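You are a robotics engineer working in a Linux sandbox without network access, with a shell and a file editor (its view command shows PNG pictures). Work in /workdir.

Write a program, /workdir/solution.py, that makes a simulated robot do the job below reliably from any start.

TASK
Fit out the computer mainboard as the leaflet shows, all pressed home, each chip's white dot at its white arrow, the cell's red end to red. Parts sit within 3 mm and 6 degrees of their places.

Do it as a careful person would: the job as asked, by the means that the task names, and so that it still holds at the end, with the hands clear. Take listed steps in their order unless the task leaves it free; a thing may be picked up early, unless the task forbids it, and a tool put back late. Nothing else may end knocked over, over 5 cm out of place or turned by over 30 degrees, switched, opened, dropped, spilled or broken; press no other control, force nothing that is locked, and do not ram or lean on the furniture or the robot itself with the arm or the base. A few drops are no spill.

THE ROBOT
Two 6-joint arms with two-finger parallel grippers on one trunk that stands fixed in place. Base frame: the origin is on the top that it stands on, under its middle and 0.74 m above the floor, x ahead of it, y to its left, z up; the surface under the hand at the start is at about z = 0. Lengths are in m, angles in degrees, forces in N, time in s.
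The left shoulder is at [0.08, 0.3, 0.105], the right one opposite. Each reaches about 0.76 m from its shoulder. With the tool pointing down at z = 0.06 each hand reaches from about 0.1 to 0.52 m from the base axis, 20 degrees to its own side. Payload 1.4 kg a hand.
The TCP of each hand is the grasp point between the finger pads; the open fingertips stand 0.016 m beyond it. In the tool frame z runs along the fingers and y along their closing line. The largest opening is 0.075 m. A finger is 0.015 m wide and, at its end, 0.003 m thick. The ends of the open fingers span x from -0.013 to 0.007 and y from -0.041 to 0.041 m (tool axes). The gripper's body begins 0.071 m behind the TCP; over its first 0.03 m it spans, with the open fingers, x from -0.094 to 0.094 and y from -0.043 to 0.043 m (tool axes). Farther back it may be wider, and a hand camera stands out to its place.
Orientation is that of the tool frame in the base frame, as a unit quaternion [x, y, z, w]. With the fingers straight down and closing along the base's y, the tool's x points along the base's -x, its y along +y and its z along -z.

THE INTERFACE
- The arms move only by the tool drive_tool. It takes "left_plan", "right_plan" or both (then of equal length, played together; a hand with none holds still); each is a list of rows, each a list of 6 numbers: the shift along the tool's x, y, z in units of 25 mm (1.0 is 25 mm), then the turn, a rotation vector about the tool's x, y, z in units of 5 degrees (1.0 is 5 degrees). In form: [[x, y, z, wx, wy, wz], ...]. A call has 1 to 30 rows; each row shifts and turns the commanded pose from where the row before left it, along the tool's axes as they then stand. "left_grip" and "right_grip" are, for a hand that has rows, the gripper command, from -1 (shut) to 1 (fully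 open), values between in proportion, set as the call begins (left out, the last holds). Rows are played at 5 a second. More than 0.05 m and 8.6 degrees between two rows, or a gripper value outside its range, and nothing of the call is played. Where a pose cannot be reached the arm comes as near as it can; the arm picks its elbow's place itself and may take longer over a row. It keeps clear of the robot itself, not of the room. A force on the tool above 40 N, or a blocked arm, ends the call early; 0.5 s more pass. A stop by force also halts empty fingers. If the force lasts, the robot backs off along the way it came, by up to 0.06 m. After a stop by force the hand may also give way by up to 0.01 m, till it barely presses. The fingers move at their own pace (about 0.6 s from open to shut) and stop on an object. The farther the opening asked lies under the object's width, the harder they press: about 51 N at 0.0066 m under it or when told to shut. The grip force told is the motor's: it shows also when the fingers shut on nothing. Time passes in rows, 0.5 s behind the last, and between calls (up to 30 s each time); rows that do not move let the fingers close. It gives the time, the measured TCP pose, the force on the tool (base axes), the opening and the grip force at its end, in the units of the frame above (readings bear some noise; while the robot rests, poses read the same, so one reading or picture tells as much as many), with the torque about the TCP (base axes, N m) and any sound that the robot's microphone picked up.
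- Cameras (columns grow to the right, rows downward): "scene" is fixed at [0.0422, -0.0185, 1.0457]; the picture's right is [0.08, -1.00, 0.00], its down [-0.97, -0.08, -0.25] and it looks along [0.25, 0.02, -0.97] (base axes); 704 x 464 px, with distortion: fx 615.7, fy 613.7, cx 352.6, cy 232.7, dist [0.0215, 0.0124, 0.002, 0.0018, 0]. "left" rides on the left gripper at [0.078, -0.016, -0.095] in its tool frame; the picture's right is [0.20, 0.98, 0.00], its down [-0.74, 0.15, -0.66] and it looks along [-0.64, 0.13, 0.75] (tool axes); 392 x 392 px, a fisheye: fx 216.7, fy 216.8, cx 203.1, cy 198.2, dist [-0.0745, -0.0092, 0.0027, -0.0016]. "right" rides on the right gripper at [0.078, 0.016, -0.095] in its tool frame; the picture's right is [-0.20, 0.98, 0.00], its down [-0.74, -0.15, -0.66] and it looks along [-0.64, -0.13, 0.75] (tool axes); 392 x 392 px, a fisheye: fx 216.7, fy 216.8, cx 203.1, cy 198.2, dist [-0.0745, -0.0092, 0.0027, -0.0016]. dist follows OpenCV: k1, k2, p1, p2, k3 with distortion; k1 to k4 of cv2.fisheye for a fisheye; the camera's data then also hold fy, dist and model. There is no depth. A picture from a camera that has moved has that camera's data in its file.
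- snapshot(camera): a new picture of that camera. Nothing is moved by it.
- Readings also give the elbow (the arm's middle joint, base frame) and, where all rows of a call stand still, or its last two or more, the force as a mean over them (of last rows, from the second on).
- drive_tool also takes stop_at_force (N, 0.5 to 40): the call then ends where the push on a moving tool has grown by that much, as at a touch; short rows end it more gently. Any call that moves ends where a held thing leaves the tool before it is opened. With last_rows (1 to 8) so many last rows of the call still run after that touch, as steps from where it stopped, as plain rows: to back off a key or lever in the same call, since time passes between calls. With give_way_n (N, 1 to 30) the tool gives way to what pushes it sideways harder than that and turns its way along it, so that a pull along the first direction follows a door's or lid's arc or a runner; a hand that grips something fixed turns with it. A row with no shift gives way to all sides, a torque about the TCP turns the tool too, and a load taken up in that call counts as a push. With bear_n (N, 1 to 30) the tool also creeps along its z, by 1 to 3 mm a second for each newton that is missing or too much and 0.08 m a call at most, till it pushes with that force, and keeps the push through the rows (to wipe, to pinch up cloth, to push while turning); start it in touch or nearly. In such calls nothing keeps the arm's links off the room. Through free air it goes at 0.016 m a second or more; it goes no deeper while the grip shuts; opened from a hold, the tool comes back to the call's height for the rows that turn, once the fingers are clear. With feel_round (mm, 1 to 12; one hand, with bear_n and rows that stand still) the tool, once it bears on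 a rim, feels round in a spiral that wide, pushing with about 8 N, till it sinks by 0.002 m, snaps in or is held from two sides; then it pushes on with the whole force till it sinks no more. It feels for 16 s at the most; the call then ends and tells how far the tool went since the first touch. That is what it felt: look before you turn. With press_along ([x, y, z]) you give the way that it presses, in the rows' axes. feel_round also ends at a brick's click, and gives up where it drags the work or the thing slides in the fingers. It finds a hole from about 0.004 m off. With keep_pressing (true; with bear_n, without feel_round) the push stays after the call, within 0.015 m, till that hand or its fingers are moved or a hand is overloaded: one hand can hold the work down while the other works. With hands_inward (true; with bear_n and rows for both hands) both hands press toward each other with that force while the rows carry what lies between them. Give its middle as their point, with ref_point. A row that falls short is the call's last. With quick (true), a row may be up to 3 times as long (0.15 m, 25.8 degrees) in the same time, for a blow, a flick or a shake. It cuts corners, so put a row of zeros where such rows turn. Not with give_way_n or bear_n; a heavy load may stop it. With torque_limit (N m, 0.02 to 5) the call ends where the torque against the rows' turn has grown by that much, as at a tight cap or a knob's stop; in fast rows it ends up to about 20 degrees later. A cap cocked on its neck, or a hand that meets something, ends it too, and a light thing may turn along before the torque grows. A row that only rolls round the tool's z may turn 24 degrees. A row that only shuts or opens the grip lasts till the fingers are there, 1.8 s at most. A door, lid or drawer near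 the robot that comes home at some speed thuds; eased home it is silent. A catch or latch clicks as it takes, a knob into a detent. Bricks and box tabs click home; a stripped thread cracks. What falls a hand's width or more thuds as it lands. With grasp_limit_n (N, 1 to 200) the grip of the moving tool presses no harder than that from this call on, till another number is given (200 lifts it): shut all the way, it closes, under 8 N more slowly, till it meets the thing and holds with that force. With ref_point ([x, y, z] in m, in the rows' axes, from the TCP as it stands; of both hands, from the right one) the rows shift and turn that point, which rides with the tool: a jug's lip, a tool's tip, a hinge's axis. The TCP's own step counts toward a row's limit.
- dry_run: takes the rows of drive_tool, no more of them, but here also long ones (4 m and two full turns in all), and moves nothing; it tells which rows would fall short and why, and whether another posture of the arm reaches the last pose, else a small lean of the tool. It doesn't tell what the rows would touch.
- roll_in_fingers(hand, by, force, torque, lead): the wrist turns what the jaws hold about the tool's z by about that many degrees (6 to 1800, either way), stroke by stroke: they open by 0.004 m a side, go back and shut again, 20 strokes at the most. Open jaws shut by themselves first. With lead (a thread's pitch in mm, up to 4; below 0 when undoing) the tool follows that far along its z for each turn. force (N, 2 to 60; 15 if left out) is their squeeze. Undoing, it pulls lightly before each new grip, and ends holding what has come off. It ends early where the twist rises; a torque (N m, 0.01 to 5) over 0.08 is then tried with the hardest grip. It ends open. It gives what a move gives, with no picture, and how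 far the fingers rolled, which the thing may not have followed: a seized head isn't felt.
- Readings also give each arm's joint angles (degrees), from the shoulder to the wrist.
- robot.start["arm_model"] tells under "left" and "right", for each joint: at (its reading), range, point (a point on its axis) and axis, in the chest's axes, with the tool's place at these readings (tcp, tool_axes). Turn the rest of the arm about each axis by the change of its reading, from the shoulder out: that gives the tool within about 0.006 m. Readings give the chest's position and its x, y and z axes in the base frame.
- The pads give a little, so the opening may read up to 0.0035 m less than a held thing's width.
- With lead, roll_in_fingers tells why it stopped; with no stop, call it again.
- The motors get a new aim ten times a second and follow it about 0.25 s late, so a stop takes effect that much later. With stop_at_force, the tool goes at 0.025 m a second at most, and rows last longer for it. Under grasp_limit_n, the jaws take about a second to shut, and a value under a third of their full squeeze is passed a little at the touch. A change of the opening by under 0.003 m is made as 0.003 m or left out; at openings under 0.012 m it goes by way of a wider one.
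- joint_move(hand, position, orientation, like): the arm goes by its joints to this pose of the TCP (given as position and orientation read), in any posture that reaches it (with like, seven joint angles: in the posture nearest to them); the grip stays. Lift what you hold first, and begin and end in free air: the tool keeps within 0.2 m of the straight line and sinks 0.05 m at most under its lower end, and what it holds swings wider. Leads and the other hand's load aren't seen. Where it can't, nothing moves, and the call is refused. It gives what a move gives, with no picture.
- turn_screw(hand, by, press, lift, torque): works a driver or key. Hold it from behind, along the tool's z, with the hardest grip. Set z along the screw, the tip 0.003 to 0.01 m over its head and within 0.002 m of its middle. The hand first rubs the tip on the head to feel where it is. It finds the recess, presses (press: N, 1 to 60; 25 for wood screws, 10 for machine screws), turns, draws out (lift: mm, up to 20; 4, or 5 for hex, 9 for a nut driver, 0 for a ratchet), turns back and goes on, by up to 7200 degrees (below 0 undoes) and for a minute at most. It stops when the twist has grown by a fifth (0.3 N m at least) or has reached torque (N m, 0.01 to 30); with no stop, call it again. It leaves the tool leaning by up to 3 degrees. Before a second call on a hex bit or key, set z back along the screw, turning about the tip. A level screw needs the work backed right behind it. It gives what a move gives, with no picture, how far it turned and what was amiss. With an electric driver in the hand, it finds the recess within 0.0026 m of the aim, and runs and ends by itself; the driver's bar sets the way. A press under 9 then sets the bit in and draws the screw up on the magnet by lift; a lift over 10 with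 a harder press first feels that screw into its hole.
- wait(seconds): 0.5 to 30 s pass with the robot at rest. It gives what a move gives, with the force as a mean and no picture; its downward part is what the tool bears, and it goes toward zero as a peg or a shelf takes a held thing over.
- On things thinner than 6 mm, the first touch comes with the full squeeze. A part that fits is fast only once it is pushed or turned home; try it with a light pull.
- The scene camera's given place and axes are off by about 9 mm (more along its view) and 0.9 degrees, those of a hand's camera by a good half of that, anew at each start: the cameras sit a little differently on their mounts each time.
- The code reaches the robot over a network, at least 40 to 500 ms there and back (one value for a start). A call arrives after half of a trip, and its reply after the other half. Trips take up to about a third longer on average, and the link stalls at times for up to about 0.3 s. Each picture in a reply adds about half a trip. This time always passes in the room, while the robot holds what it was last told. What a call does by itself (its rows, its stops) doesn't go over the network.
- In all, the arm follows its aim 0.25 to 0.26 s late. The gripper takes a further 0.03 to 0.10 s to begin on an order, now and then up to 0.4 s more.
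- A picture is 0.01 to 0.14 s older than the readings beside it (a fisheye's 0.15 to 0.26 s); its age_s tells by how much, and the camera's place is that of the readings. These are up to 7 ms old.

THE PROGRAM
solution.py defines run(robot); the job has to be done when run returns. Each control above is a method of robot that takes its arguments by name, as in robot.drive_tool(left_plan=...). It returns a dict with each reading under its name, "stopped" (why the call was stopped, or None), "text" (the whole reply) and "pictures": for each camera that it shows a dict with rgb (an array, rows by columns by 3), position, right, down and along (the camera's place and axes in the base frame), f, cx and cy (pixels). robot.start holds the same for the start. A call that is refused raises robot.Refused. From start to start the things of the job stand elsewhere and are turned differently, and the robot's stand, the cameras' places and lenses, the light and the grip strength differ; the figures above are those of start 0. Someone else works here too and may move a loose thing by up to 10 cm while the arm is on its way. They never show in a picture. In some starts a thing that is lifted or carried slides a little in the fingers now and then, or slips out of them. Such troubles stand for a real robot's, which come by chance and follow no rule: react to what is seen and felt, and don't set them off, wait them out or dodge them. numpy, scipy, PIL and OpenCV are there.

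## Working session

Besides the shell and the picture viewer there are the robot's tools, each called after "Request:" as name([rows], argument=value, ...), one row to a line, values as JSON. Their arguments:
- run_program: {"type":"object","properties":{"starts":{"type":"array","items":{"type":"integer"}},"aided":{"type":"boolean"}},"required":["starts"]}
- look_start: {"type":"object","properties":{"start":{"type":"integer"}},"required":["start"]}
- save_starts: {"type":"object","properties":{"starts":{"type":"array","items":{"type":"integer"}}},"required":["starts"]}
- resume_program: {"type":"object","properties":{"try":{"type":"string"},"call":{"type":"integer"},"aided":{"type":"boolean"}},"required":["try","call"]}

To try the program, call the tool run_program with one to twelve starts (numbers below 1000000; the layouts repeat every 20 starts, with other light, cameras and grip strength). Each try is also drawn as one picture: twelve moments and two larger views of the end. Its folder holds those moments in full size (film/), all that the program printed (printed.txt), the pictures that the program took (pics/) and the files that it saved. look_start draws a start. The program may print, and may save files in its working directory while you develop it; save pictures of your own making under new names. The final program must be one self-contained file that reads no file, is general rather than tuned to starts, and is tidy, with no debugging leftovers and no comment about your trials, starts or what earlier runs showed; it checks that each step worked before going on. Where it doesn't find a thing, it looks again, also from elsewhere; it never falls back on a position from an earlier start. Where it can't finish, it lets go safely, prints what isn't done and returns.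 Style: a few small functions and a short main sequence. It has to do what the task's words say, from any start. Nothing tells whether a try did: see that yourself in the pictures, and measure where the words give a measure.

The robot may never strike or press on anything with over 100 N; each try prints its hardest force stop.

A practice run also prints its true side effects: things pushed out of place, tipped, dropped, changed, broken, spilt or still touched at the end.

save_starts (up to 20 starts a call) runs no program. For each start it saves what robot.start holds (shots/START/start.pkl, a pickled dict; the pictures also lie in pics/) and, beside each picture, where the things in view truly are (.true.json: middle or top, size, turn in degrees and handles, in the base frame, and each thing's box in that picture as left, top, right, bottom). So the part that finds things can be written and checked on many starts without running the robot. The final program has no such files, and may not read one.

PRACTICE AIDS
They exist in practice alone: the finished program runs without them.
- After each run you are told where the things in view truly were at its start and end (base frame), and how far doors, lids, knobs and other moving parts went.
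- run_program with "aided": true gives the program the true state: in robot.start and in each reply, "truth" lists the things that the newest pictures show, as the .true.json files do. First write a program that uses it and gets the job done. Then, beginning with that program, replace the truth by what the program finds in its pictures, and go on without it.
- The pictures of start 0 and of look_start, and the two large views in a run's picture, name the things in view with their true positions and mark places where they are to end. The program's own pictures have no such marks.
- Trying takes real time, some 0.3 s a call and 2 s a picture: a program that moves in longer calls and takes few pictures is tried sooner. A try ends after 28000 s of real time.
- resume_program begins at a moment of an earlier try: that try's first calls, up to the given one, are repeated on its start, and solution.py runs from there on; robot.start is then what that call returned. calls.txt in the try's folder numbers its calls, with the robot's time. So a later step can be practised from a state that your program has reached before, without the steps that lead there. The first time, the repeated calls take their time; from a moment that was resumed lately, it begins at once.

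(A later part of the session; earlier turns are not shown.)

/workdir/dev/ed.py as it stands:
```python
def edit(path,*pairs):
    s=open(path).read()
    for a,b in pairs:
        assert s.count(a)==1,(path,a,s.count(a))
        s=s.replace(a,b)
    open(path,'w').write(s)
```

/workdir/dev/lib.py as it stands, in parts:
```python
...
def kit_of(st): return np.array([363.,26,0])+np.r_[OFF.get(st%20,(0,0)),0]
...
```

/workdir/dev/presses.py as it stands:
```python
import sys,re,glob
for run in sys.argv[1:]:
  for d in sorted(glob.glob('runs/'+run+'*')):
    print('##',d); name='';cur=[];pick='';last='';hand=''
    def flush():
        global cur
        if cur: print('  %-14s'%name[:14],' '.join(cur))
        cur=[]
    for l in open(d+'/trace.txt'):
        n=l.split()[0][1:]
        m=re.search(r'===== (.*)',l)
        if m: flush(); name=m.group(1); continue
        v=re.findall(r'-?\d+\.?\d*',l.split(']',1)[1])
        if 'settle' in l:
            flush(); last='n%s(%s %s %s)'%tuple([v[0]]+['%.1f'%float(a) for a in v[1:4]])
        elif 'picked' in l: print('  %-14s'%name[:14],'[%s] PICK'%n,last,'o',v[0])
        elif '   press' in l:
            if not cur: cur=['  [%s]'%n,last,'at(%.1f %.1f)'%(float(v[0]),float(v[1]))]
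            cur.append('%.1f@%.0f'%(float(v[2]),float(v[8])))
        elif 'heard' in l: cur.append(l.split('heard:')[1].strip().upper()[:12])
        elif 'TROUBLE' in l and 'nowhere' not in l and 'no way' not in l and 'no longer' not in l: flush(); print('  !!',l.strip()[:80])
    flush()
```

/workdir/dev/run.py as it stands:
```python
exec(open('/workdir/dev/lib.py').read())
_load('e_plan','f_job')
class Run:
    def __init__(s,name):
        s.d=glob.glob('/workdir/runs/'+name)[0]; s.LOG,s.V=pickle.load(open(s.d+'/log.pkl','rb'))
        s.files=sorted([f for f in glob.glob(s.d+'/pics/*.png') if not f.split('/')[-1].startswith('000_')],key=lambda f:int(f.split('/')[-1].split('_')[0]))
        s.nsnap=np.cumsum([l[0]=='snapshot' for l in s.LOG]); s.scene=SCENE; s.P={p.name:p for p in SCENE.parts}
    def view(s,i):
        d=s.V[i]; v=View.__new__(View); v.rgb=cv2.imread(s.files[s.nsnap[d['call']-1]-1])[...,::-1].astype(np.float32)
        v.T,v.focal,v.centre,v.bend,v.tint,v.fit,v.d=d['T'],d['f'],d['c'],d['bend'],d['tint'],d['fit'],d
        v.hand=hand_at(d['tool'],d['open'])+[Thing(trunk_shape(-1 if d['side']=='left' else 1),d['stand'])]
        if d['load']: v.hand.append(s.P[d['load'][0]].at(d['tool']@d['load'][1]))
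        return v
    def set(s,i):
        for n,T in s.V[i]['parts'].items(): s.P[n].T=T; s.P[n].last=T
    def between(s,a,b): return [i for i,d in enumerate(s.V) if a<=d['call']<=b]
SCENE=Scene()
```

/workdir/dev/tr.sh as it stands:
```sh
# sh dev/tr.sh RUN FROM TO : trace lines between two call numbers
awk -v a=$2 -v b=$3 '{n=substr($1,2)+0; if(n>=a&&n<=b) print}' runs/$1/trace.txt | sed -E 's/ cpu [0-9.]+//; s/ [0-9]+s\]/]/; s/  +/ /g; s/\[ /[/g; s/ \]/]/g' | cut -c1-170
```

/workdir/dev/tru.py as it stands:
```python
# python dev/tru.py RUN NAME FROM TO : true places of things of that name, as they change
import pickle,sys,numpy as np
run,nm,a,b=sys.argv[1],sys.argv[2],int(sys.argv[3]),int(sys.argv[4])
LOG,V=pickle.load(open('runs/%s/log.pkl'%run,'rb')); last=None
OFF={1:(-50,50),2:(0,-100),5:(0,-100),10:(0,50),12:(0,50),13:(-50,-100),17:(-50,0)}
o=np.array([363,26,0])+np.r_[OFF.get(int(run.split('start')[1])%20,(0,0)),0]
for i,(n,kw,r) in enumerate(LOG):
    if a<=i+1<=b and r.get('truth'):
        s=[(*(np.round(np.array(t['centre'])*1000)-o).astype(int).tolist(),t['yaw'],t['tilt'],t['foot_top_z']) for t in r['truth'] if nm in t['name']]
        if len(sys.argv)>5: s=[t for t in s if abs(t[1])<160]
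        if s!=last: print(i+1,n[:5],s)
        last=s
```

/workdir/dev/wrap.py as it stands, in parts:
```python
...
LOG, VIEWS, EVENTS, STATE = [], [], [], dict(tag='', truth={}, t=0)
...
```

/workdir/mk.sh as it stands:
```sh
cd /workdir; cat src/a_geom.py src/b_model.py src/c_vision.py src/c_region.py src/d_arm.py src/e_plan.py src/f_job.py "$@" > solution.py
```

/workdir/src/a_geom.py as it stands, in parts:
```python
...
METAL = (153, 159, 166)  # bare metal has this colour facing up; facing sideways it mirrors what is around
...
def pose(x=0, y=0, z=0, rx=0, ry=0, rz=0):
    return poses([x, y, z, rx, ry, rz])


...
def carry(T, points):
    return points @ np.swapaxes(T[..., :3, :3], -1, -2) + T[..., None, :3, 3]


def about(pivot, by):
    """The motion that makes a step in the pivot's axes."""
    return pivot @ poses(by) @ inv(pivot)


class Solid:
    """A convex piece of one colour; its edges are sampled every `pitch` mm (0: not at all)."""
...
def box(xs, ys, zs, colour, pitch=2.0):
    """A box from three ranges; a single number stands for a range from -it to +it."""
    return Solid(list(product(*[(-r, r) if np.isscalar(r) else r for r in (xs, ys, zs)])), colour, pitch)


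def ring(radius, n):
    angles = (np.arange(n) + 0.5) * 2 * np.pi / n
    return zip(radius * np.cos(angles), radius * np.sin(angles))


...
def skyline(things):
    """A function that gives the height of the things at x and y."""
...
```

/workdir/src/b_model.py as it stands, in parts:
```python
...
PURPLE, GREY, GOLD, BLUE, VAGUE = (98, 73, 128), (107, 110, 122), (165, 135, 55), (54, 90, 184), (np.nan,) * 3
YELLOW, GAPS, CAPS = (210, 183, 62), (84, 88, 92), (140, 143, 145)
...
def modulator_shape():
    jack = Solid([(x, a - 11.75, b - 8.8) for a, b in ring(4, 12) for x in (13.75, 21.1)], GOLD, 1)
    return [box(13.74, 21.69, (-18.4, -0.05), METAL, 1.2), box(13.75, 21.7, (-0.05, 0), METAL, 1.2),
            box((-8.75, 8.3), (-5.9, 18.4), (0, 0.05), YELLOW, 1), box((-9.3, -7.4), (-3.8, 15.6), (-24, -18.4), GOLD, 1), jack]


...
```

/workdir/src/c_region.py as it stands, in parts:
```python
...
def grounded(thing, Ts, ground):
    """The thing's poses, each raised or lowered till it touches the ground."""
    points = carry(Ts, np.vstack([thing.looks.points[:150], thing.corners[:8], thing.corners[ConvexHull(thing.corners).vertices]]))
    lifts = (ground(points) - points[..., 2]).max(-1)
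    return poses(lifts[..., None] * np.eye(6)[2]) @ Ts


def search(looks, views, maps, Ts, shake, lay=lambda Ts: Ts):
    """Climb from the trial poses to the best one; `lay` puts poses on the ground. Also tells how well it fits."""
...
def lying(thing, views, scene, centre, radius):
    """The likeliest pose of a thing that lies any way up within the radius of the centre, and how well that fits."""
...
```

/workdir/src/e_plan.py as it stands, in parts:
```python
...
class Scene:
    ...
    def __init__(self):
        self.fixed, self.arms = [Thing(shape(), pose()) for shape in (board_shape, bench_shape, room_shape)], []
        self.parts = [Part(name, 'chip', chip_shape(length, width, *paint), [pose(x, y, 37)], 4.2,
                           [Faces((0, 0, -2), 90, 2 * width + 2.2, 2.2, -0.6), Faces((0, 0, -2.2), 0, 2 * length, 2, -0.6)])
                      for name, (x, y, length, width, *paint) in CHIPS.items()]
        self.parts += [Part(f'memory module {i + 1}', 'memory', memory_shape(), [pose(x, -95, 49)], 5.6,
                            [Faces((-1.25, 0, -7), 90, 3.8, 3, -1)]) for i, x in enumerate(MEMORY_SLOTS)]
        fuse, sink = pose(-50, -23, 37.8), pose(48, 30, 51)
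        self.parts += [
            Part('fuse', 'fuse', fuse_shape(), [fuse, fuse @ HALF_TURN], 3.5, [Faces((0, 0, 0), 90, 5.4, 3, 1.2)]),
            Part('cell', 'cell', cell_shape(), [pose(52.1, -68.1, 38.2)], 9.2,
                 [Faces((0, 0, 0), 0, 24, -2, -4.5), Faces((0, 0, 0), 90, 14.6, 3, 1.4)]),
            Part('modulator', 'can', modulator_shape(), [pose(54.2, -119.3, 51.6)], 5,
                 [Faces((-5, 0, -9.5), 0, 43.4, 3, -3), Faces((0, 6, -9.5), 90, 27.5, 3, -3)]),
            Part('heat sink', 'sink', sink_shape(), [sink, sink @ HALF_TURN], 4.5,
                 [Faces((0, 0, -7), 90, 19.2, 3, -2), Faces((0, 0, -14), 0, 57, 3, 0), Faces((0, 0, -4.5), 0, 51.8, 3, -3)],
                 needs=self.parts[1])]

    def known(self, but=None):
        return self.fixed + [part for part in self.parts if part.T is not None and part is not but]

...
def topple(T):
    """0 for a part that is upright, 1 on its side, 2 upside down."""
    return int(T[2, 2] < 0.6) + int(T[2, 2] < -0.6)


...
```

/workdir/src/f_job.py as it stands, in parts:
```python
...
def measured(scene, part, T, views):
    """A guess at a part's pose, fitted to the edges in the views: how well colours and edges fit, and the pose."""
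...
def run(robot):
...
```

```bash
cd /workdir && cp -r src tmp/src_014 && python - <<'E'
exec(open('dev/ed.py').read())
edit('src/b_model.py',("""    jack = Solid([(x, a - 11.75, b - 8.8) for a, b in ring(4, 12) for x in (13.75, 21.1)], GOLD, 1)
    return [box(13.74, 21.69, (-18.4, -0.05), METAL, 1.2), box(13.75, 21.7, (-0.05, 0), METAL, 1.2),
            box((-8.75, 8.3), (-5.9, 18.4), (0, 0.05), YELLOW, 1), box((-9.3, -7.4), (-3.8, 15.6), (-24, -18.4), GOLD, 1), jack]""",
"""    jack = Solid([(x, a - 10.4, b - 7.9) for a, b in ring(4.1, 12) for x in (13.85, 21.6)], GOLD, 1)
    return [box(13.84, 21.89, (-18.2, -0.05), METAL, 1.2), box(13.85, 21.9, (-0.05, 0), METAL, 1.2),
            box(8, (-6, 18), (0.85, 0.9), YELLOW, 1), box((-9.9, -8), (-4.3, 16), (-23.4, -18.2), GOLD, 1), jack]"""))
edit('src/e_plan.py',("pose(54.2, -119.3, 51.6)","pose(54.1, -119.25, 51.8)"))
E
cat > tmp/t18.py <<'E'
exec(open('/workdir/dev/run.py').read())
import re
P=[p for p in SCENE.parts if p.kind=='sink'][0]
for d in sorted(glob.glob('runs/01[34]_*')):
    R=Run(d[5:]); name=''; o=kit_of(int(d.split('start')[1]))
    for l in open(d+'/trace.txt'):
        m=re.search(r'===== (.*)',l)
        if m: name=m.group(1)
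        if name=='heat sink' and 'inspect True' in l:
            n=int(l.split()[0][1:]); ii=R.between(n-8,n)[-3:]; j=ii[-1]+1
            T=R.V[j]['parts'][name]
            if T is None or R.V[j]['tag']!=name: continue
            tr=[t for k in range(n-4,n+3) for t in R.LOG[k][2].get('truth') or [] if t['name']==name]
            if not tr: continue
            t=np.array(tr[0]['centre'])*1000-o; R.set(j); views=[R.view(i) for i in ii]
            err=lambda T: (carry(T,P.middle[None])[0]-t)@T[:3,1]
            out=[]
            for s in (0,-6,-3,3,6):
                q,f,U=measured(SCENE,P,T@pose(y=s),views); out.append('%4.1f: %.2f %.2f |'%(err(U),q,f))
            print(d[5:].ljust(12),n,'top%d'%topple(T),*out)
E
python tmp/t18.py
```

```text
013_start10  568 top0  0.1: 0.53 0.86 | -4.7: 0.43 0.76 |  0.1: 0.54 0.86 |  0.1: 0.54 0.86 |  7.4: 0.30 0.73 |
013_start11  573 top0  0.9: 0.61 0.92 | -4.3: 0.54 0.82 |  0.8: 0.61 0.92 |  0.9: 0.61 0.92 |  4.6: 0.48 0.87 |
013_start15  579 top0 -0.3: 0.56 0.96 | -7.5: 0.47 0.85 | -0.3: 0.56 0.96 | -0.2: 0.56 0.96 |  5.3: 0.48 0.86 |
013_start16  552 top0 -0.1: 0.66 0.98 | -5.6: 0.65 0.83 | -0.1: 0.66 0.98 | -0.1: 0.66 0.98 |  5.9: 0.49 0.83 |
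013_start17  810 top0  0.5: 0.53 0.90 | -5.5: 0.48 0.82 |  0.3: 0.54 0.90 |  0.8: 0.53 0.90 |  6.6: 0.35 0.85 |
013_start19  629 top1 -0.8: 0.58 0.80 | -6.9: 0.38 0.67 | -1.1: 0.61 0.79 | -0.5: 0.58 0.80 | -0.1: 0.56 0.79 |
013_start19  656 top1  1.1: 0.45 0.86 |  1.0: 0.46 0.88 |  1.1: 0.46 0.87 |  1.2: 0.46 0.86 |  1.3: 0.46 0.84 |
013_start19  685 top1  0.4: 0.39 0.38 | -5.7: 0.28 0.16 | -0.0: 0.38 0.36 |  0.8: 0.37 0.41 |  6.2: 0.24 0.31 |
013_start19  711 top0  0.2: 0.59 0.87 | -3.7: 0.54 0.83 | -3.4: 0.55 0.84 |  0.3: 0.59 0.87 |  5.0: 0.40 0.84 |
013_start6   583 top0  1.2: 0.61 0.97 | -5.0: 0.53 0.91 |  1.1: 0.61 0.97 |  1.3: 0.61 0.97 |  7.7: 0.35 0.85 |
013_start8   573 top1  0.7: 0.56 0.94 | -5.7: 0.42 0.64 |  0.7: 0.56 0.94 |  0.8: 0.55 0.94 |  6.6: 0.40 0.63 |
013_start8   605 top1 -0.3: 0.49 0.69 | -5.5: 0.35 0.49 | -0.5: 0.49 0.68 | -0.1: 0.48 0.71 |  5.7: 0.28 0.47 |
013_start8   635 top0 -0.3: 0.58 0.96 | -4.8: 0.49 0.87 | -0.6: 0.61 0.96 |  0.0: 0.60 0.96 |  3.8: 0.40 0.92 |
014_start20  593 top0 -0.2: 0.69 0.92 | -4.5: 0.62 0.89 | -0.3: 0.69 0.92 | -0.2: 0.70 0.92 |  5.4: 0.44 0.82 |
014_start20  621 top0 -0.1: 0.43 0.90 | -5.9: 0.35 0.78 | -0.2: 0.43 0.90 |  0.1: 0.42 0.90 |  7.2: 0.24 0.79 |
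014_start20  700 top0  0.5: 0.45 0.92 | -3.7: 0.37 0.86 |  0.3: 0.46 0.92 |  0.7: 0.44 0.92 |  8.1: 0.21 0.80 |
014_start21  576 top0  0.6: 0.54 0.96 | -3.2: 0.55 0.93 |  0.2: 0.57 0.96 |  1.1: 0.51 0.94 |  2.1: 0.46 0.92 |
014_start22  1108 top0  0.0: 0.50 0.93 | -5.0: 0.48 0.90 | -0.1: 0.50 0.93 |  0.1: 0.49 0.93 |  3.5: 0.41 0.90 |
014_start23  693 top0 -0.5: 0.54 0.72 | -6.2: 0.51 0.65 | -0.5: 0.55 0.72 | -0.4: 0.53 0.72 |  4.0: 0.37 0.67 |
014_start24  582 top0  0.5: 0.53 0.92 | -4.8: 0.48 0.83 |  0.2: 0.54 0.92 |  0.8: 0.53 0.91 |  6.7: 0.40 0.84 |
014_start25  620 top1  0.8: 0.57 0.73 | -5.1: 0.39 0.56 |  0.7: 0.57 0.73 |  0.9: 0.57 0.74 |  6.8: 0.32 0.57 |
014_start25  651 top1  0.8: 0.56 0.76 | -5.2: 0.39 0.55 |  0.7: 0.56 0.76 |  0.9: 0.56 0.75 |  6.6: 0.42 0.56 |
014_start25  673 top1  0.2: 0.70 0.95 | -5.8: 0.58 0.65 |  0.2: 0.70 0.95 |  0.3: 0.70 0.96 |  6.1: 0.56 0.66 |
014_start25  698 top1  0.4: 0.41 0.66 | -5.2: 0.25 0.40 |  0.2: 0.41 0.64 |  0.7: 0.41 0.63 |  6.4: 0.26 0.41 |
014_start25  727 top0  1.3: 0.58 0.91 | -5.9: 0.46 0.84 | -0.0: 0.61 0.91 |  1.6: 0.55 0.91 |  4.6: 0.36 0.86 |
014_start27  587 top1 -0.4: 0.68 0.98 | -6.6: 0.50 0.71 | -0.4: 0.68 0.98 | -0.4: 0.68 0.98 |  5.8: 0.52 0.69 |
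014_start27  784 top1 -0.3: 0.43 0.37 | -6.4: 0.25 0.08 | -0.5: 0.44 0.36 | -0.2: 0.42 0.41 |  5.6: 0.24 0.14 |
014_start27  813 top0 -0.6: 0.57 0.91 | -5.8: 0.42 0.80 | -3.5: 0.50 0.85 | -0.5: 0.56 0.91 |  3.7: 0.39 0.87 |
014_start29  546 top0  0.4: 0.58 0.93 | -2.8: 0.60 0.85 |  0.3: 0.57 0.93 |  0.4: 0.58 0.92 |  6.5: 0.41 0.78 |
014_start32  636 top0 -0.3: 0.56 0.91 | -5.8: 0.58 0.85 | -0.3: 0.57 0.91 | -0.2: 0.56 0.92 |  5.5: 0.42 0.82 |
014_start32  653 top2  1.3: 0.57 0.67 | -4.1: 0.47 0.69 | -4.0: 0.47 0.67 |  1.5: 0.56 0.66 |  7.2: 0.50 0.50 |
014_start32  672 top2  1.8: 0.56 0.71 | -3.9: 0.41 0.76 | -3.8: 0.42 0.76 |  1.9: 0.55 0.73 |  7.1: 0.49 0.56 |
014_start32  705 top1 -0.3: 0.52 0.52 | -6.2: 0.40 0.39 | -0.5: 0.51 0.52 | -0.2: 0.47 0.50 |  5.7: 0.37 0.35 |
014_start32  739 top1  0.2: 0.42 0.68 | -6.3: 0.25 0.44 | -0.0: 0.43 0.68 |  0.4: 0.42 0.68 |  6.1: 0.21 0.46 |
014_start32  783 top0 -1.4: 0.59 0.90 | -7.7: 0.42 0.81 | -1.6: 0.58 0.90 |  0.4: 0.55 0.90 |  3.4: 0.40 0.86 |
014_start33  637 top0 -4.8: 0.52 0.86 | -10.0: 0.36 0.79 | -6.3: 0.47 0.82 | -0.2: 0.50 0.93 | -0.0: 0.50 0.94 |
014_start33  694 top0 -0.5: 0.40 0.97 | -5.0: 0.34 0.92 | -0.6: 0.39 0.97 | -0.4: 0.39 0.97 |  5.3: 0.21 0.89 |
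014_start34  606 top0 -0.7: 0.63 0.85 | -7.5: 0.49 0.77 | -3.8: 0.57 0.81 |  0.5: 0.58 0.84 |  3.7: 0.38 0.81 |
014_start38  706 top0  0.1: 0.65 0.91 | -4.9: 0.58 0.85 | -0.2: 0.66 0.91 |  0.2: 0.66 0.90 |  5.4: 0.55 0.85 |
```

```bash
cd /workdir && python dev/presses.py 013 014 | grep -v PICK | sed -E 's/ +/ /g; s/runs\///' | python -c "
import sys,re
run='';cur=[];name=None
def flush():
    global cur
    if len(cur)>1 and not (len(cur)==3 and 'top press' in cur[1] and 'SNAP' in cur[2]):
        print(run,name); 
        for c in cur: print('     ',c[:120])
    cur=[]
for l in sys.stdin:
    l=l.strip()
    if l.startswith('##'): flush(); run=l[3:]; continue
    if l.startswith('!!'): cur.append(l); continue
    m=re.match(r'([a-z ]+?) ?(\[\d+\]|SNAP|POP|-?\d)',l); n=m.group(1)
    if n!=name or (cur and 'SNAP' in cur[-1] and 'POP' not in cur[-1]): flush()
    name=n; cur.append(re.sub(r'n\d+\(.*?\) ','',l[len(n):]))
flush()
" | head -130
```

```text
013_start11 cell
       SNAP -1.4@9 -2.2@17 -0.8@0
      !! [514 820s] TROUBLE out of the right arm's reach
013_start16 modulator
       [509] at(-0.3 1.1) 4.8@12 3.3@19 6.3@2
       [526] at(-0.1 1.5) 4.4@12 2.8@22 6.1@2
       [540] at(-1.1 0.1) 1.6@8 SNAP -0.8@16 1.6@-0
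013_start17 cell
       SNAP -0.8@6 -2.4@16 -0.0@0
      !! [698 1084s] TROUBLE the left arm was stopped (out of reach)
013_start19 modulator
       [598] at(0.8 -0.1) 4.5@12 3.5@18 4.8@-1
       [610] at(0.3 -0.7) 0.7@8 SNAP -1.4@16 1.0@2
      !! [650 991s] TROUBLE the fingers missed it
013_start6 video chip
       [93] at(-1.8 -0.8) 2.5@10 1.3@18 0.2@23 -4.4@29 3.2@1
       [106] at(-0.5 -0.9) 0.0@9 -1.2@17 SNAP -3.6@24 -0.2@-1
014_start20 heat sink
       [651] at(-0.3 -0.5) 2.6@11 -0.3@16 -2.6@25 -7.8@29 1.7@4
      !! [658 926s] TROUBLE top press
       [667] at(-0.9 -0.7) 1.0@10 -1.1@16 -2.0@22 -5.7@28 1.9@-0
      !! [672 949s] TROUBLE top press
       [688] at(0.6 -0.4) 0.7@10 -1.3@18 -3.7@24 -8.4@28 1.6@5
      !! [694 982s] TROUBLE it does not snap in
       SNAP -1.3@8 -2.5@16 -0.3@1
014_start22 clock crystal
       [138] at(-0.5 1.1) -0.6@6 -3.4@16 -7.1@22 1.2@27
      !! [155 224s] TROUBLE the left arm was stopped (stopped in row 9 (left hand): the a
       [184] at(0.7 -0.7) -0.5@8 -1.9@15 -3.1@22 -7.0@27 0.6@5
      !! [191 288s] TROUBLE top press
       [196] at(0.7 -0.9) -0.7@8 SNAP -2.7@18 -0.3@0
014_start22 right port chi
       [344] at(0.4 -0.7) 0.6@10 -0.4@19 -1.7@26 -6.1@30 1.4@3
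      !! [351 512s] TROUBLE top press
       [357] at(1.2 -0.8) 2.1@12 1.1@20 0.1@25 -4.4@30 3.2@4
      !! [362 529s] TROUBLE top press
       [368] at(1.1 -0.6) 2.1@10 0.7@17 -0.5@25 -3.3@30 2.9@5
      !! [374 547s] TROUBLE it does not snap in
       [404] at(-1.3 1.3) 2.3@9 SNAP -2.0@15 -0.0@4
      !! [413 604s] TROUBLE it lies otherwise than it seemed
014_start22 memory module
       [489] at(-0.8 2.3) 4.0@12 0.7@19 -1.1@26 -5.0@29 2.3@4
      !! [496 725s] TROUBLE top press
       [501] at(-0.4 0.2) 1.4@10 0.3@18 -0.7@23 -5.6@28 2.0@5
      !! [506 740s] TROUBLE top press
       [511] at(-0.7 1.5) 1.4@11 0.2@17 5.3@1
      !! [514 750s] TROUBLE the right arm was stopped (stopped in row 4 (right hand): the
       [577] at(-0.9 0.5) 2.0@10 SNAP -1.9@15 -0.8@2
014_start22 memory module
       [609] at(-0.3 -0.0) 3.7@14 2.8@20 4.2@3
       [620] at(-1.0 0.6) 3.2@11 2.3@18 3.7@3
       [633] at(-0.8 0.5) 3.4@12 2.2@19 3.9@4
       [655] at(-0.2 0.4) 3.1@13 1.9@20 3.6@3
       [676] at(-0.0 1.7) 4.1@19 1.1@25 -1.2@31 -1.7@36 5.2@7
       [689] at(-0.6 -0.8) 2.8@12 SNAP -1.1@19 0.4@3
014_start22 fuse
       [847] at(0.8 2.1) 4.6@19 2.8@26 6.0@2
       [869] at(-0.5 1.7) 4.2@20 2.6@26 6.5@2
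       [891] at(1.0 1.6) 4.0@20 2.8@26 6.2@4
       [914] at(0.1 1.8) 4.1@18 3.0@26 6.5@1
       [936] at(0.1 1.2) 3.7@19 2.3@26 5.4@2
       [971] at(-1.6 2.4) 3.9@19 2.4@26 5.7@2
       [992] at(1.6 1.9) 3.8@19 2.6@26 6.1@4
      !! [1009 1351s] TROUBLE it does not go into its socket
       [1037] at(0.0 1.4) -0.5@10 SNAP -1.9@18 0.6@0
014_start23 cell
       [550] at(0.8 -0.8) 0.1@8 -1.0@17 -2.2@24 -8.0@28 0.6@3
      !! [557 811s] TROUBLE top press
       SNAP -2.5@6 -17.5@2
      !! [564 821s] TROUBLE the right arm was stopped (stopped in row 6 (right hand): the
014_start25 clock crystal
       [151] at(-0.5 0.3) -2.0@9 -5.7@17 -9.7@24 -1.1@26
      !! [165 227s] TROUBLE the left arm was stopped (stopped in row 9 (left hand): the a
       [192] at(1.2 -0.7) -0.1@8 SNAP -2.1@15 0.1@1
014_start25 sound chip
       [292] at(-0.1 -0.6) -1.4@10 -4.3@15 -6.2@22 -11.8@27 -2.0@5
      !! [299 418s] TROUBLE the left arm was stopped (out of reach)
       [334] at(-0.4 0.5) 0.5@11 SNAP -1.5@18 0.5@1
014_start25 modulator
       [606] at(1.4 0.0) 0.0@8 SNAP -2.3@15 -0.2@2
      !! [642 842s] TROUBLE the fingers missed it
014_start29 processor
       [77] at(-0.7 0.7) 3.0@11 2.2@19 3.6@-0
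       [91] at(0.3 1.3) 0.5@9 -0.2@18 SNAP -4.2@23 0.1@1
014_start32 right port chi
       [260] at(-0.9 -0.7) 0.6@8 SNAP -1.1@15 -0.0@1
      !! [270 375s] TROUBLE it lies otherwise than it seemed
014_start32 modulator
       [547] at(-0.4 0.3) 3.0@11 0.6@16 -1.4@25 -4.2@30 4.3@1
       [583] at(-1.0 1.0) 2.7@11 0.3@16 -1.4@25 -4.5@29 4.1@4
       [613] at(-0.7 0.7) 2.0@11 0.1@16 -1.9@24 -5.3@28 3.9@5
      !! [620 847s] TROUBLE top press
       [626] at(0.1 1.3) -0.3@11 SNAP -3.5@15 0.6@0
      !! [666 920s] TROUBLE the fingers missed it
014_start33 heat sink
       [657] at(-0.5 0.6) 2.7@8 -0.3@17 -1.1@24 -3.9@30 1.9@1
      !! [664 842s] TROUBLE top press
       [671] at(0.4 0.8) 1.1@7 -0.0@15 -0.9@23 -4.8@28 1.9@1
      !! [676 861s] TROUBLE top press
       [682] at(0.1 0.7) 0.7@11 0.1@18 -1.3@25 -6.3@30 2.0@5
      !! [688 879s] TROUBLE it does not snap in
       [713] at(-0.6 -0.1) 1.1@9 -0.1@16 SNAP -1.8@23 0.8@-0
014_start38 modulator
       [538] at(0.0 1.1) -0.4@8 -2.0@16 -3.2@23 -5.5@29 1.3@1
      !! [545 808s] TROUBLE top press
       [550] at(0.0 0.8) 3.3@10 2.0@19 5.1@0
      !! [553 822s] TROUBLE top press
       [560] at(-0.3 0.3) 3.2@10 1.7@19 -0.9@26 -5.6@31 4.5@1
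      !! [566 846s] TROUBLE it does not snap in
       [607] at(0.0 0.1) 2.6@10 1.4@18 -0.4@24 -5.9@29 3.8@2
       [649] at(-0.6 -0.2) 3.2@10 1.7@17 -0.9@25 -5.4@29 3.8@1
       [670] at(-1.0 -0.5) 3.0@10 1.6@19 -0.6@25 -5.4@30 4.2@4
       [695] at(1.0 -0.0) 0.4@8 SNAP -2.4@16 -0.4@-0
```

```bash
cd /workdir && f(){ echo "## $1"; sh dev/tr.sh $1 $2 $3 | grep -v "look\|press \[\|measured\|lying" | cut -c1-150; python dev/tru.py $1 "$4" $2 $3 | cut -c1-80 | head -12; }; f 013_start19 628 652 "heat sink"; f 014_start25 619 664 "heat sink";  f 014_start32 634 670 "heat sink"
```

```text
## 013_start19
[629] kit (11.2 7.2 0.0 yaw -2 tilt 0) 0.42
[629] inspect True 0.89/237 (184.0 -395.6 10.3 yaw 67 tilt 90)
[629] PLAN heat sink right from (187.5 -387.3 10.3 yaw 67 tilt 90) to (68.0 -200.6 23.6 yaw -106 tilt 90) w 57 slant 2/2 yaw 74 tip -14.1
[631] recheck [-0.11 0.19 -0. 0. 0. 0.38] ['0.75/49', '0.74/49'] q [-0.11]
[633] recheck [-0.16 0.11 0. 0. 0. 0.19] ['0.79/48', '0.79/48'] q [-0.17]
[634] settle n=1 [-0.01 0.58 -0.61 0.05 -0.12 -0.2]
[646] settle n=12 [0.44 -0.6 2. -0.05 -0.18 -0.01]
[649] picked o 65.7
[650] TROUBLE the fingers missed it
[650] ===== heat sink
628 drive [(185, -391, 10, 157.0, 90, [0.0, 0.019])]
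## 014_start25
[620] inspect True 0.83/194 (-175.6 -335.7 8.9 yaw -164 tilt 97)
[629] PLAN heat sink right from (-184.1 -338.2 7.8 yaw -164 tilt 97) to (21.9 -203.6 32.9 yaw 62 tilt 24) w 52 slant 33/40 yaw -118 tip -5.6
[631] recheck [0.07 -0.43 0. 0.01 0. -0.5] ['0.67/57', '0.69/59'] q [-0.17]
[633] recheck [0.02 -0.11 0. 0. 0. -0.25] ['0.69/52', '0.71/54'] q [-0.18]
[634] settle n=1 [-0.62 -0.55 0.28 0.23 0.02 0.16]
[638] settle n=4 [-0.26 -0.13 -0.37 -0.14 0.07 -0.18]
[641] picked o 64.8
[642] TROUBLE the fingers missed it
[642] ===== heat sink
[651] inspect True 0.59/130 (-175.5 -336.7 8.9 yaw -164 tilt 97)
[658] PLAN heat sink right from (-184.1 -339.2 7.8 yaw -164 tilt 97) to (-29.0 -321.5 32.9 yaw -84 tilt 24) w 52 slant 33/40 yaw 96 tip -5.6
[660] kit (1.4 4.8 0.0 yaw -0 tilt 0) 0.21
[660] recheck [-0. 0. 0. -0. 0. 0.] ['0.00/0', '0.05/3'] q [-0.9]
[660] picked o 61.7
[661] TROUBLE it no longer lies where it was seen
[661] ===== heat sink
619 drive [(-176, -335, 10, -74.0, 90, [0.0, 0.019])]
639 drive [(-176, -336, 10, -74.0, 90, [0.0, 0.019])]
659 drive [(-184, -250, 10, -75.0, 90, [0.0, 0.019])]
661 drive [(-185, -243, 10, -75.0, 90, [0.0, 0.019])]
## 014_start32
[636] inspect True 0.67/290 (-4.2 -380.2 16.1 yaw -43 tilt 16)
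[642] PLAN heat sink right from (-4.8 -382.6 24.7 yaw -43 tilt 16) to (48.0 30.0 51.0 yaw -0 tilt 0) w 52 slant 28/32 yaw -0 tip -7.0
[644] recheck [0. -0. -0. 0. 0. -0.] ['0.02/1', '0.00/0'] q [-0.92]
[644] picked o 61.4
[645] TROUBLE it no longer lies where it was seen
[645] ===== heat sink
[653] kit (0.2 2.6 -0.0 yaw -0 tilt 0) 0.48
[653] inspect True 0.21/218 (82.4 -399.2 11.2 yaw -14 tilt 171)
[653] PLAN heat sink right from (81.1 -398.9 2.4 yaw -14 tilt 171) to (55.7 -188.9 37.7 yaw 39 tilt 114) w 19 slant 29/38 yaw -51 tip -4.4
[655] recheck [2.14 -0.53 -0.01 -0. 0. -0.45] ['0.75/43', '0.89/51'] q [-0.07]
[657] recheck [0.04 -0.01 -0. -0. 0. -0.25] ['0.77/43', '0.88/49'] q [-0.1]
[659] settle n=2 [-0.94 -1.09 -1.52 -0.12 0.04 -0.32]
[662] settle n=3 [0.41 0.87 -0.22 -0. -0. 0.13]
[665] picked o 28.1
[666] TROUBLE the fingers missed it
[666] ===== heat sink
634 snaps [(-5, -379, 16, 47.0, 19, [-0.001, 0.034])]
643 drive [(86, -402, 10, 75.0, 88, [0.0, 0.02])]
644 snaps [(85, -401, 10, 76.0, 90, [0.0, 0.019])]
663 drive [(86, -402, 11, 76.0, 82, [0.0, 0.022])]
664 drive [(84, -401, 10, 75.0, 90, [0.0, 0.019])]
```

```bash
cd /workdir && cat src/c_region.py; cat tmp/t8.py
```

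```text
# ---------------------------------------------------------------- finding things by their colours

WAYS = Rotation.random(300, 0).apply([0, 0, 1])
FACES = poses([(0, 0, 0, *turn, 0) for turn in ((0, 0), (0, 90), (0, -90), (90, 0), (-90, 0), (0, 180))])
COARSE = np.dstack(np.meshgrid(*[np.arange(98) * 4 + 1.5] * 2))


def shades(rgb):
    """Brightness and two hues, on a log scale."""
    return np.log(np.add(rgb, 12.0)) @ HUES


def likeness(seen, colour):
    """How likely the shades are on a face of the colour, be it in light, shadow or glare."""
    own = shades(colour)
    strength, (a, b) = norm(own[1:]), own[1:] / norm(own[1:])
    widths = np.array([0.5 if colour in (METAL, GAPS, CAPS) else 0.35, 0.05 + 0.25 * strength, 0.045 + 0.06 * strength])
    off = (seen - own) @ np.array([[1, 0, 0], [0, a, -b], [0, b, a]]) / widths
    return (1 + (off ** 2).sum(-1) / 6) ** -4.5 / (1000 * widths.prod())


def backdrop(view, scene):
    """The colours that the known things give the picture, coarsely; not a number where that is unknown."""
    colours = cast(scene + view.hand, view.T[:3, 3], view.rays(COARSE).reshape(-1, 3))[1].reshape(98, 98, 3)
    colours[(colours == HAND).all(2) | ~view.shows(COARSE)] = np.nan
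    return colours


def tint_of(view, scene):
    """The camera's colour cast, told by the mat."""
    mat = (backdrop(view, scene) == MAT).all(2)
    return np.median(shades(sample(view.rgb, COARSE)[mat]), 0) - shades(MAT) if mat.sum() > 150 else view.tint


def evidence(view, colours, scene):
    """For each colour a map from 1 (the pixel has it, and the scene doesn't explain that) to -1."""
    seen, behind = shades(cv2.GaussianBlur(view.rgb, (0, 0), 0.7)) - view.tint, backdrop(view, scene)

    def widened(mask, by):
        return cv2.dilate(np.kron(np.uint8(mask), np.ones((4, 4), np.uint8)), np.ones((by, by))) > 0

    usual = np.zeros(seen.shape[:2])
    for colour in np.unique(behind[~np.isnan(behind[..., 0])], axis=0):
        there = widened((behind == colour).all(2), 7)
        usual[there] = np.maximum(usual[there], likeness(seen[there], tuple(colour)))
    maps = []
    for colour in colours:
        own, floor = likeness(seen, colour), 0.05 * likeness(shades(colour), colour)
        maps.append((own - usual - floor) / (own + usual + 1.5 * floor))
        if colour == GAPS:
            grooves = cv2.morphologyEx(np.float32(seen[..., 0]), cv2.MORPH_BLACKHAT, np.ones((7, 7)))
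            maps[-1] = np.clip(cv2.blur(grooves, (5, 5)) / 0.05 - 1.5, -1, maps[-1])
    return np.where(widened(np.isnan(behind[..., 0]), 3), np.nan, maps)


class Looks:
    """Coloured points on a thing's outside, and how much each of them shows in each of the WAYS."""

    def __init__(self, thing, n):
        points, normals, owners, area = thing.skin(n)
        plain = [solid.colour != VAGUE for solid in thing.solids]
        self.points, self.normals, self.owners = (a[np.take(plain, owners)] for a in (points, normals, owners))
        owners = self.owners
        self.colours = sorted({thing.solids[k].colour for k in owners})
        self.paint = np.array([self.colours.index(thing.solids[k].colour) for k in owners])
        self.mirrors = np.array([colour == METAL for colour in self.colours])[self.paint]
        self.middle, alone = thing.middle, [thing.at(pose())]
        telling = np.array([2 if colour in (GOLD, YELLOW, RED, BLUE, GAPS) else 1 for colour in self.colours])[self.paint]
        self.shown = np.zeros((len(WAYS), len(owners)), np.float32)
        for shown, way in zip(self.shown, WAYS):
            rays = self.points - 3000 * way
            free = cast(alone, 3000 * way, rays / norm(rays, axis=1, keepdims=True))[0] > norm(rays, axis=1) - 0.3
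            shown[:] = np.maximum(self.normals @ way, 0) * free * telling * area

    def score(self, Ts, views, maps):
        """How far the views bear out each of the poses, and how much of the thing they could show."""
        total, area = np.zeros((2, len(Ts)))
        dull = ~self.mirrors | (Ts[:, 2, :3] @ self.normals.T > 0.6)
        for view, values in zip(views, maps):
            local = carry(np.float32(inv(view.T) @ Ts), np.float32(self.points))
            to_eye = np.einsum('ni,nij->nj', view.T[:3, 3] - Ts[:, :3, 3], Ts[:, :3, :3]) - self.middle
            x, y = np.moveaxis(np.clip(view.pixels(local) + 0.5, 0, 391).astype(int), -1, 0)
            found = values[self.paint, y, x]
            weight = self.shown[(to_eye @ WAYS.T).argmax(1)] * dull * ~np.isnan(found) * 150 ** 2 / (local ** 2).sum(2)
            total, area = total + (weight * np.nan_to_num(found)).sum(1), area + weight.sum(1)
        return total, area

    def quality(self, Ts, views, maps):
        total, area = self.score(Ts, views, maps)
        return total / (area + 30)


def grounded(thing, Ts, ground):
    """The thing's poses, each raised or lowered till it touches the ground."""
    points = carry(Ts, np.vstack([thing.looks.points[:150], thing.corners[:8], thing.corners[ConvexHull(thing.corners).vertices]]))
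    lifts = (ground(points) - points[..., 2]).max(-1)
    return poses(lifts[..., None] * np.eye(6)[2]) @ Ts


def search(looks, views, maps, Ts, shake, lay=lambda Ts: Ts):
    """Climb from the trial poses to the best one; `lay` puts poses on the ground. Also tells how well it fits."""
    rng = np.random.default_rng(0)

    def rate(Ts):
        totals = np.concatenate([looks.score(Ts[i:i + 500], views, maps)[0] for i in range(0, len(Ts), 500)])
        return totals, carry(Ts, looks.middle[None])[:, 0]

    Ts = lay(Ts)
    totals, middles = rate(Ts)
    for keep, size in ((60, 1), (50, 0.8), (40, 0.6), (25, 0.5), (15, 0.4), (10, 0.3), (6, 0.2), (3, 0.12), (1, 0.08)):
        best = np.argsort(-totals * 0.985 ** middles[:, 2])[:keep]
        steps = rng.normal(size=(20 + 200 // keep, len(best), 6)) * shake * size
        steps[0] = 0
        pivots = poses(np.c_[middles[best], np.zeros((len(best), 3))])
        Ts = lay((about(pivots, steps) @ Ts[best]).reshape(-1, 4, 4))
        totals, middles = rate(Ts)
        heirs = (totals * 0.96 ** middles[:, 2]).reshape(-1, len(best)).argmax(0) * len(best) + np.arange(len(best))
        Ts, totals, middles = Ts[heirs], totals[heirs], middles[heirs]
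    return Ts[0], looks.quality(Ts, views, maps)[0]


def lying(thing, views, scene, centre, radius):
    """The likeliest pose of a thing that lies any way up within the radius of the centre, and how well that fits."""
    rng, n, looks = np.random.default_rng(0), 6000, thing.looks
    ground, maps = skyline(scene), [evidence(view, looks.colours, scene) for view in views]
    places = np.array([(*(centre[:2] + d), 0) for d in product(np.arange(-radius, radius + 1, 3.0), repeat=2)])
    places[:, 2] = ground(places) + np.ptp(thing.corners, axis=0).min() / 2
    signs = np.zeros(len(places))
    for view, values in zip(views, maps):
        x, y = np.clip(view.project(places), 0, 391).astype(int).T
        signs += cv2.blur(np.nan_to_num(values).max(0), (7, 7))[y, x]
    odds = np.maximum(signs, 0) ** 2 * (places[:, 2] < 70) + 1e-6
    places = places[rng.choice(len(places), n, p=odds / odds.sum())]
    tilts = np.c_[np.zeros((n, 3)), rng.normal(size=(n, 2)) * rng.choice([1, 10, 22], (n, 1)), np.zeros(n)]
    Ts = (poses(np.c_[places, np.zeros((n, 2)), rng.uniform(-180, 180, n)]) @ poses(tilts)
          @ FACES[rng.choice(6, n, p=[0.4, 0.15, 0.15, 0.05, 0.05, 0.2])] @ pose(*-looks.middle))
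    return search(looks, views, maps, Ts, [3, 3, 0, 7, 7, 8], lambda Ts: grounded(thing, Ts, ground))


KIT = Looks(Thing(board_shape() + bench_shape()[1:]), 2500)


def find_kit(views, centre, radius, turns):
    """The pose of the mat with the board on it, within the radius of the centre, and how well that fits."""
    maps = [evidence(view, KIT.colours, [Thing(bench_shape()[:1], pose())]) for view in views]
    shifts = np.arange(-radius, radius + 1, 20)
    Ts = poses([(centre[0] + x, centre[1] + y, 0, 0, 0, turn) for x, y, turn in product(shifts, shifts, turns)])
    return search(KIT, views, maps, Ts, [10, 10, 0, 0, 0, 1.5])


def dot_lead(chip, views):
    """How much more a chip's +y end than its other end shows a light dot and a dark notch, in percent."""
    length, marks = chip.high[0, 1], {1: [], -1: []}
    for view, end in product(views, marks):
        points = carry(chip.T, np.array([(x, end * (length - y), 0) for y in (5.7, 4.9, 4.1, 2, 1.5, 1)
                                         for x in (-0.6, 0, 0.6, -3.8, -3, 3, 3.8)]))
        pixels, distance = view.project(points), norm(points[0] - view.T[:3, 3])
        if distance < 210 and view.shows(pixels).all() and cast(view.hand, view.T[:3, 3], view.rays(pixels))[0].min() > distance:
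            light = 100 * shades(sample(view.rgb, pixels.reshape(6, 7, 2), cv2.INTER_CUBIC).clip(0))[..., 0]
            excess = light[:, :3].mean(1) - light[:, 3:].mean(1)
            marks[end].append(excess[:3].mean() - excess[3:].mean())
    return sum(end * sum(found) / (len(found) + 0.5) for end, found in marks.items())


exec(open('/workdir/dev/run.py').read())
import re
def brief(T): return '(%.1f %.1f %.1f yaw %.0f tilt %.0f)' % (*T[:3, 3], np.degrees(np.arctan2(-T[0, 1], T[1, 1])), np.degrees(np.arccos(np.clip(T[2, 2], -1, 1))))
for name in sys.argv[1:]:
    R=Run(name); L=open(R.d+'/trace.txt').read().split('\n'); n=0
    for i,l in enumerate(L):
        if ' inspect ' in l:
            ks=[int(m.group(1)) for x in L[max(0,i-9):i] for m in [re.search(r'look (\d+)',x)] if m][-3:]
            lyl=[x for x in L[i-4:i] if 'lying' in x][-1]; nm=re.search(r'lying (.*?) \(',lyl).group(1)
            if nm[:5] not in ('modul','clock') or 'False' in l and n>2: continue
            n+=1
            R.set(ks[-1]); p=R.P[nm]; views=[R.view(k) for k in ks]; T=p.T
            for q in SCENE.parts: q.spread=None
            mid=carry(T,p.middle[None])[0]
            f=lying(p,views,SCENE.known(p),mid,30)[0]
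            res=[measured(SCENE,p,g,views) for g in (T,f,grounded(p, f @ about(pose(*p.middle), [0, 0, 0, 0, 180, 0]), skyline(SCENE.known(p))))]
            print(name[-7:],nm[:9],l.split('inspect')[1][:60],'||',' '.join('q%.2f f%.2f %s'%(q,ft,brief(X@pose(*p.middle))) for q,ft,X in res),flush=True)
```

```bash
cd /workdir && cat > tmp/t19.py <<'E'
exec(open('/workdir/dev/run.py').read())
import re
def brief(T): return '(%.0f %.0f %.0f y%.0f t%.0f)' % (*T[:3, 3], np.degrees(np.arctan2(-T[0, 1], T[1, 1])), np.degrees(np.arccos(np.clip(T[2, 2], -1, 1))))
for d in sorted(sum([glob.glob('runs/'+a+'*') for a in sys.argv[2:]],[])):
    R=Run(d[5:]); name=''; o=kit_of(int(d.split('start')[1]))
    for l in open(d+'/trace.txt'):
        m=re.search(r'===== (.*)',l)
        if m: name=m.group(1)
        if name==sys.argv[1] and ' inspect ' in l:
            n=int(l.split()[0][1:]); ii=R.between(n-12,n)[-3:]; p=R.P[name]
            tr=[t for k in range(n-4,n+1) for t in R.LOG[k][2].get('truth') or [] if name in t['name']]
            if not tr or not ii: continue
            t=np.array(tr[0]['centre'])*1000-o; R.set(ii[-1]); views=[R.view(i) for i in ii]; T=p.T
            if T is None or (tr[0]['tilt']<30 and 'True' in l and topple(T)==0): continue
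            mid=carry(T,p.middle[None])[0]
            if norm(mid-t)>40: continue
            f=lying(p,views,SCENE.known(p),mid,30)[0]; ground=skyline(SCENE.known(p))
            gs=[T]+[grounded(p,f@about(pose(z=p.faces[0].middle[2]),[0,0,0,0,a,0]),ground) for a in (0,180,90,-90)]
            res=[measured(SCENE,p,g,views) for g in gs]; k=int(np.argmax([a+b for a,b,_ in res])); k0=int(np.argmax([a+b for a,b,_ in res[:3]]))
            print(d[5:].ljust(11),n,l.split()[3][0],'t%d'%tr[0]['tilt'],'|',' '.join('%s%.2f+%.2f e%.0f t%.0f'%('*' if j==k else 'o' if j==k0 else ' ',q,ft,norm(carry(X,p.middle[None])[0]-t),np.degrees(np.arccos(X[2,2]))) for j,(q,ft,X) in enumerate(res)),flush=True)
E
(python tmp/t19.py "heat sink" 012 013 014 > tmp/o1.txt &  python tmp/t19.py "modulator" 012 013 014 > tmp/o2.txt; wait); cat tmp/o1.txt tmp/o2.txt
```

```text
012_start1  849 F t68 |  -0.63+0.11 e22 t124 *0.07+0.70 e2 t92  -0.10+0.58 e3 t88  -0.06+0.72 e4 t179  -0.66+0.36 e3 t3
012_start1  857 F t68 |  0.08+0.73 e2 t90 *0.08+0.78 e7 t155  -0.78+0.29 e4 t26  0.01+0.71 e6 t118  -0.18+0.92 e1 t64
012_start12 909 T t19 |  -0.67+0.14 e32 t107 *0.67+0.95 e2 t16  0.41+0.68 e3 t165  0.57+0.80 e1 t93  0.47+0.67 e5 t87
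012_start5  899 T t90 |  0.52+0.38 e7 t95 *0.49+0.75 e2 t95  0.31+0.74 e4 t85  0.31+0.27 e4 t176  -0.91+0.19 e2 t6
013_start10 568 T t0 |  0.55+0.81 e4 t178 *0.53+0.87 e1 t1  0.43+0.57 e5 t176  0.31+0.63 e1 t88  0.51+0.79 e5 t93
013_start15 579 T t0 |  0.46+0.61 e6 t178 *0.56+0.95 e2 t1  0.40+0.73 e3 t176  0.57+0.50 e4 t87  0.24+0.50 e5 t93
013_start16 552 T t16 |  0.39+0.44 e3 t79 *0.65+0.97 e1 t16  0.31+0.66 e5 t167  0.48+0.75 e2 t93  0.31+0.56 e6 t88
013_start19 629 T t90 |  0.47+0.80 e4 t86 *0.61+0.79 e5 t90  0.26+0.90 e1 t89  0.22+0.49 e3 t179  -0.75+0.18 e5 t3
013_start19 656 T t90 |  0.16+0.83 e5 t89 *0.45+0.92 e2 t89  0.02+0.84 e5 t92  0.10+0.77 e4 t178  -0.83+0.26 e6 t5
013_start19 685 T t90 |  0.34+0.32 e1 t90 *0.39+0.37 e1 t92  0.05+0.08 e6 t89  0.02+0.21 e5 t178  -0.83+0.15 e5 t2
013_start8  573 T t90 | *0.55+0.94 e1 t94  0.51+0.90 e2 t85  0.51+0.59 e5 t95  -0.72+0.27 e1 t3  0.45+0.57 e5 t175
013_start8  605 T t90 |  0.38+0.77 e1 t90 *0.48+0.79 e0 t92  0.12+0.71 e4 t89  0.14+0.49 e3 t178  -0.80+0.19 e5 t2
014_start25 620 T t90 |  0.41+0.81 e2 t90 *0.57+0.74 e1 t97  0.34+0.83 e4 t83  0.19+0.26 e4 t173  -0.85+0.20 e2 t7
014_start25 651 T t90 | *0.56+0.76 e1 t97  0.65+0.55 e3 t110  0.13+0.59 e2 t69  0.19+0.76 e3 t157  -0.86+0.23 e3 t21
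014_start25 673 T t90 |  0.30+0.96 e1 t88 *0.78+0.95 e1 t97  0.36+0.81 e3 t83  0.30+0.33 e5 t171  -0.81+0.20 e8 t6
014_start25 698 T t90 |  0.40+0.62 e0 t91 *0.41+0.66 e1 t90  0.10+0.52 e4 t90  0.08+0.46 e3 t180  -0.82+0.17 e5 t0
014_start27 587 T t90 |  0.36+0.41 e5 t106 *0.69+0.98 e1 t87  0.36+0.83 e5 t93  0.31+0.36 e3 t175  -0.85+0.20 e1 t2
014_start27 617 F t90 |  0.37+0.11 e1 t90 *0.39+0.15 e1 t90  0.24+0.10 e4 t89  0.06+0.06 e4 t179  -0.70+0.18 e3 t2
014_start27 625 F t90 | *0.45+0.29 e2 t100  0.40+0.31 e1 t88  0.24+0.10 e4 t91  0.20+0.06 e3 t179  -0.75+0.19 e4 t1
014_start27 784 T t90 |  0.41+0.16 e1 t99 *0.44+0.34 e1 t91  0.22+0.19 e4 t89  0.17+0.09 e3 t179  -0.76+0.21 e3 t2
014_start29 546 T t7 |  0.37+0.39 e4 t173 *0.57+0.92 e1 t7  0.34+0.47 e4 t172  0.43+0.40 e6 t92  0.40+0.19 e4 t87
014_start32 636 T t19 |  0.51+0.66 e4 t67 *0.57+0.91 e1 t16  0.31+0.67 e4 t166  0.53+0.72 e3 t87  0.42+0.62 e7 t94
014_start32 653 T t90 |  0.47+0.64 e3 t174 o0.58+0.65 e3 t171  -0.80+0.21 e5 t10  0.21+0.88 e1 t80 *0.64+0.62 e8 t101
014_start32 672 T t90 | *0.56+0.70 e4 t172  0.54+0.71 e3 t173  -0.77+0.14 e9 t6  0.26+0.87 e1 t82  0.60+0.45 e13 t98
014_start32 705 T t98 |  -0.54+0.08 e20 t114 *0.51+0.51 e1 t101  0.43+0.40 e3 t78  0.20+0.31 e1 t151  -0.77+0.16 e1 t28
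014_start32 739 T t90 |  0.38+0.68 e0 t90 *0.42+0.69 e0 t91  0.22+0.61 e4 t89  0.07+0.31 e4 t179  -0.75+0.16 e4 t2
014_start38 706 T t0 |  0.32+0.56 e5 t176 *0.66+0.92 e1 t2  0.27+0.57 e3 t179  0.19+0.30 e2 t89  0.44+0.61 e3 t90
012_start0  851 T t61 |  -0.34+0.10 e14 t16 *0.41+0.86 e1 t62  0.17+0.42 e8 t116  0.05+0.29 e11 t152  -0.33+0.26 e11 t28
012_start0  875 T t90 |  0.54+0.73 e1 t88 *0.54+0.77 e1 t89  0.26+0.45 e9 t91  0.09+0.23 e7 t168  -0.18+0.21 e9 t12
012_start0  903 T t90 |  0.35+0.56 e1 t90 *0.47+0.68 e1 t90  0.20+0.35 e10 t82  0.13+0.02 e4 t165  -0.40+0.09 e4 t14
012_start12 856 T t93 |  -0.78+0.25 e24 t3 *0.53+0.79 e1 t95  0.32+0.44 e9 t85  -0.34+0.22 e7 t12  -0.00+0.19 e7 t173
012_start3  612 T t180 | *0.53+0.67 e1 t179  0.53+0.64 e1 t178  -0.07+0.26 e11 t16  0.02+0.21 e8 t99  -0.08+0.01 e7 t81
012_start3  644 T t90 |  -0.31+0.03 e7 t114 *0.33+0.56 e0 t88  -0.08+0.20 e3 t89  -0.50+0.21 e4 t3  -0.10+0.14 e7 t179
012_start3  673 T t90 |  0.41+0.58 e1 t92 *0.41+0.58 e1 t92  0.01+0.18 e6 t87  -0.56+0.15 e8 t4  -0.03+0.13 e9 t178
013_start17 581 T t90 | *0.40+0.60 e1 t90  0.39+0.60 e2 t90  -0.13+0.32 e8 t90  -0.41+0.30 e5 t2  -0.06+0.27 e9 t179
013_start17 608 F t90 |  0.16+0.35 e4 t89 *0.30+0.34 e1 t95  -0.01+0.23 e6 t85  -0.55+0.19 e3 t7  -0.11+0.09 e8 t175
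013_start17 616 F t90 |  0.27+0.32 e4 t97 *0.29+0.39 e1 t96  -0.04+0.24 e4 t85  -0.49+0.23 e2 t4  -0.12+0.13 e8 t175
013_start17 624 F t90 |  -0.05+0.26 e4 t75 *0.29+0.36 e1 t98  -0.03+0.26 e5 t82  -0.55+0.31 e4 t9  -0.11+0.17 e7 t172
013_start17 756 F t90 | *0.24+0.38 e1 t90  0.26+0.35 e3 t97  -0.05+0.22 e4 t85  -0.55+0.26 e3 t10  -0.15+0.15 e8 t174
013_start17 780 F t90 |  0.05+0.21 e4 t76 *0.30+0.31 e1 t98  -0.03+0.22 e4 t82  -0.56+0.25 e4 t8  -0.12+0.18 e7 t172
013_start17 925 T t90 | *0.25+0.41 e2 t89  0.28+0.34 e1 t95  -0.08+0.32 e5 t87  -0.50+0.30 e4 t3  -0.11+0.12 e7 t176
013_start19 534 T t40 |  0.05+0.21 e6 t146 *0.32+0.68 e1 t39  -0.31+0.22 e10 t138  -0.22+0.27 e16 t117  -0.59+0.06 e11 t60
014_start20 530 T t60 |  -0.44+0.10 e12 t21 *0.38+0.84 e1 t60  0.18+0.51 e9 t109  0.02+0.27 e12 t154  -0.35+0.29 e11 t27
014_start23 576 T t180 | *0.50+0.57 e1 t179  0.50+0.56 e1 t179  -0.03+0.45 e9 t1  -0.03+0.26 e7 t93  -0.06+0.01 e6 t90
014_start23 615 T t90 |  -0.26+0.04 e5 t114 *0.40+0.41 e0 t88  -0.10+0.13 e2 t91  -0.42+0.13 e4 t3  -0.04+0.08 e8 t180
```

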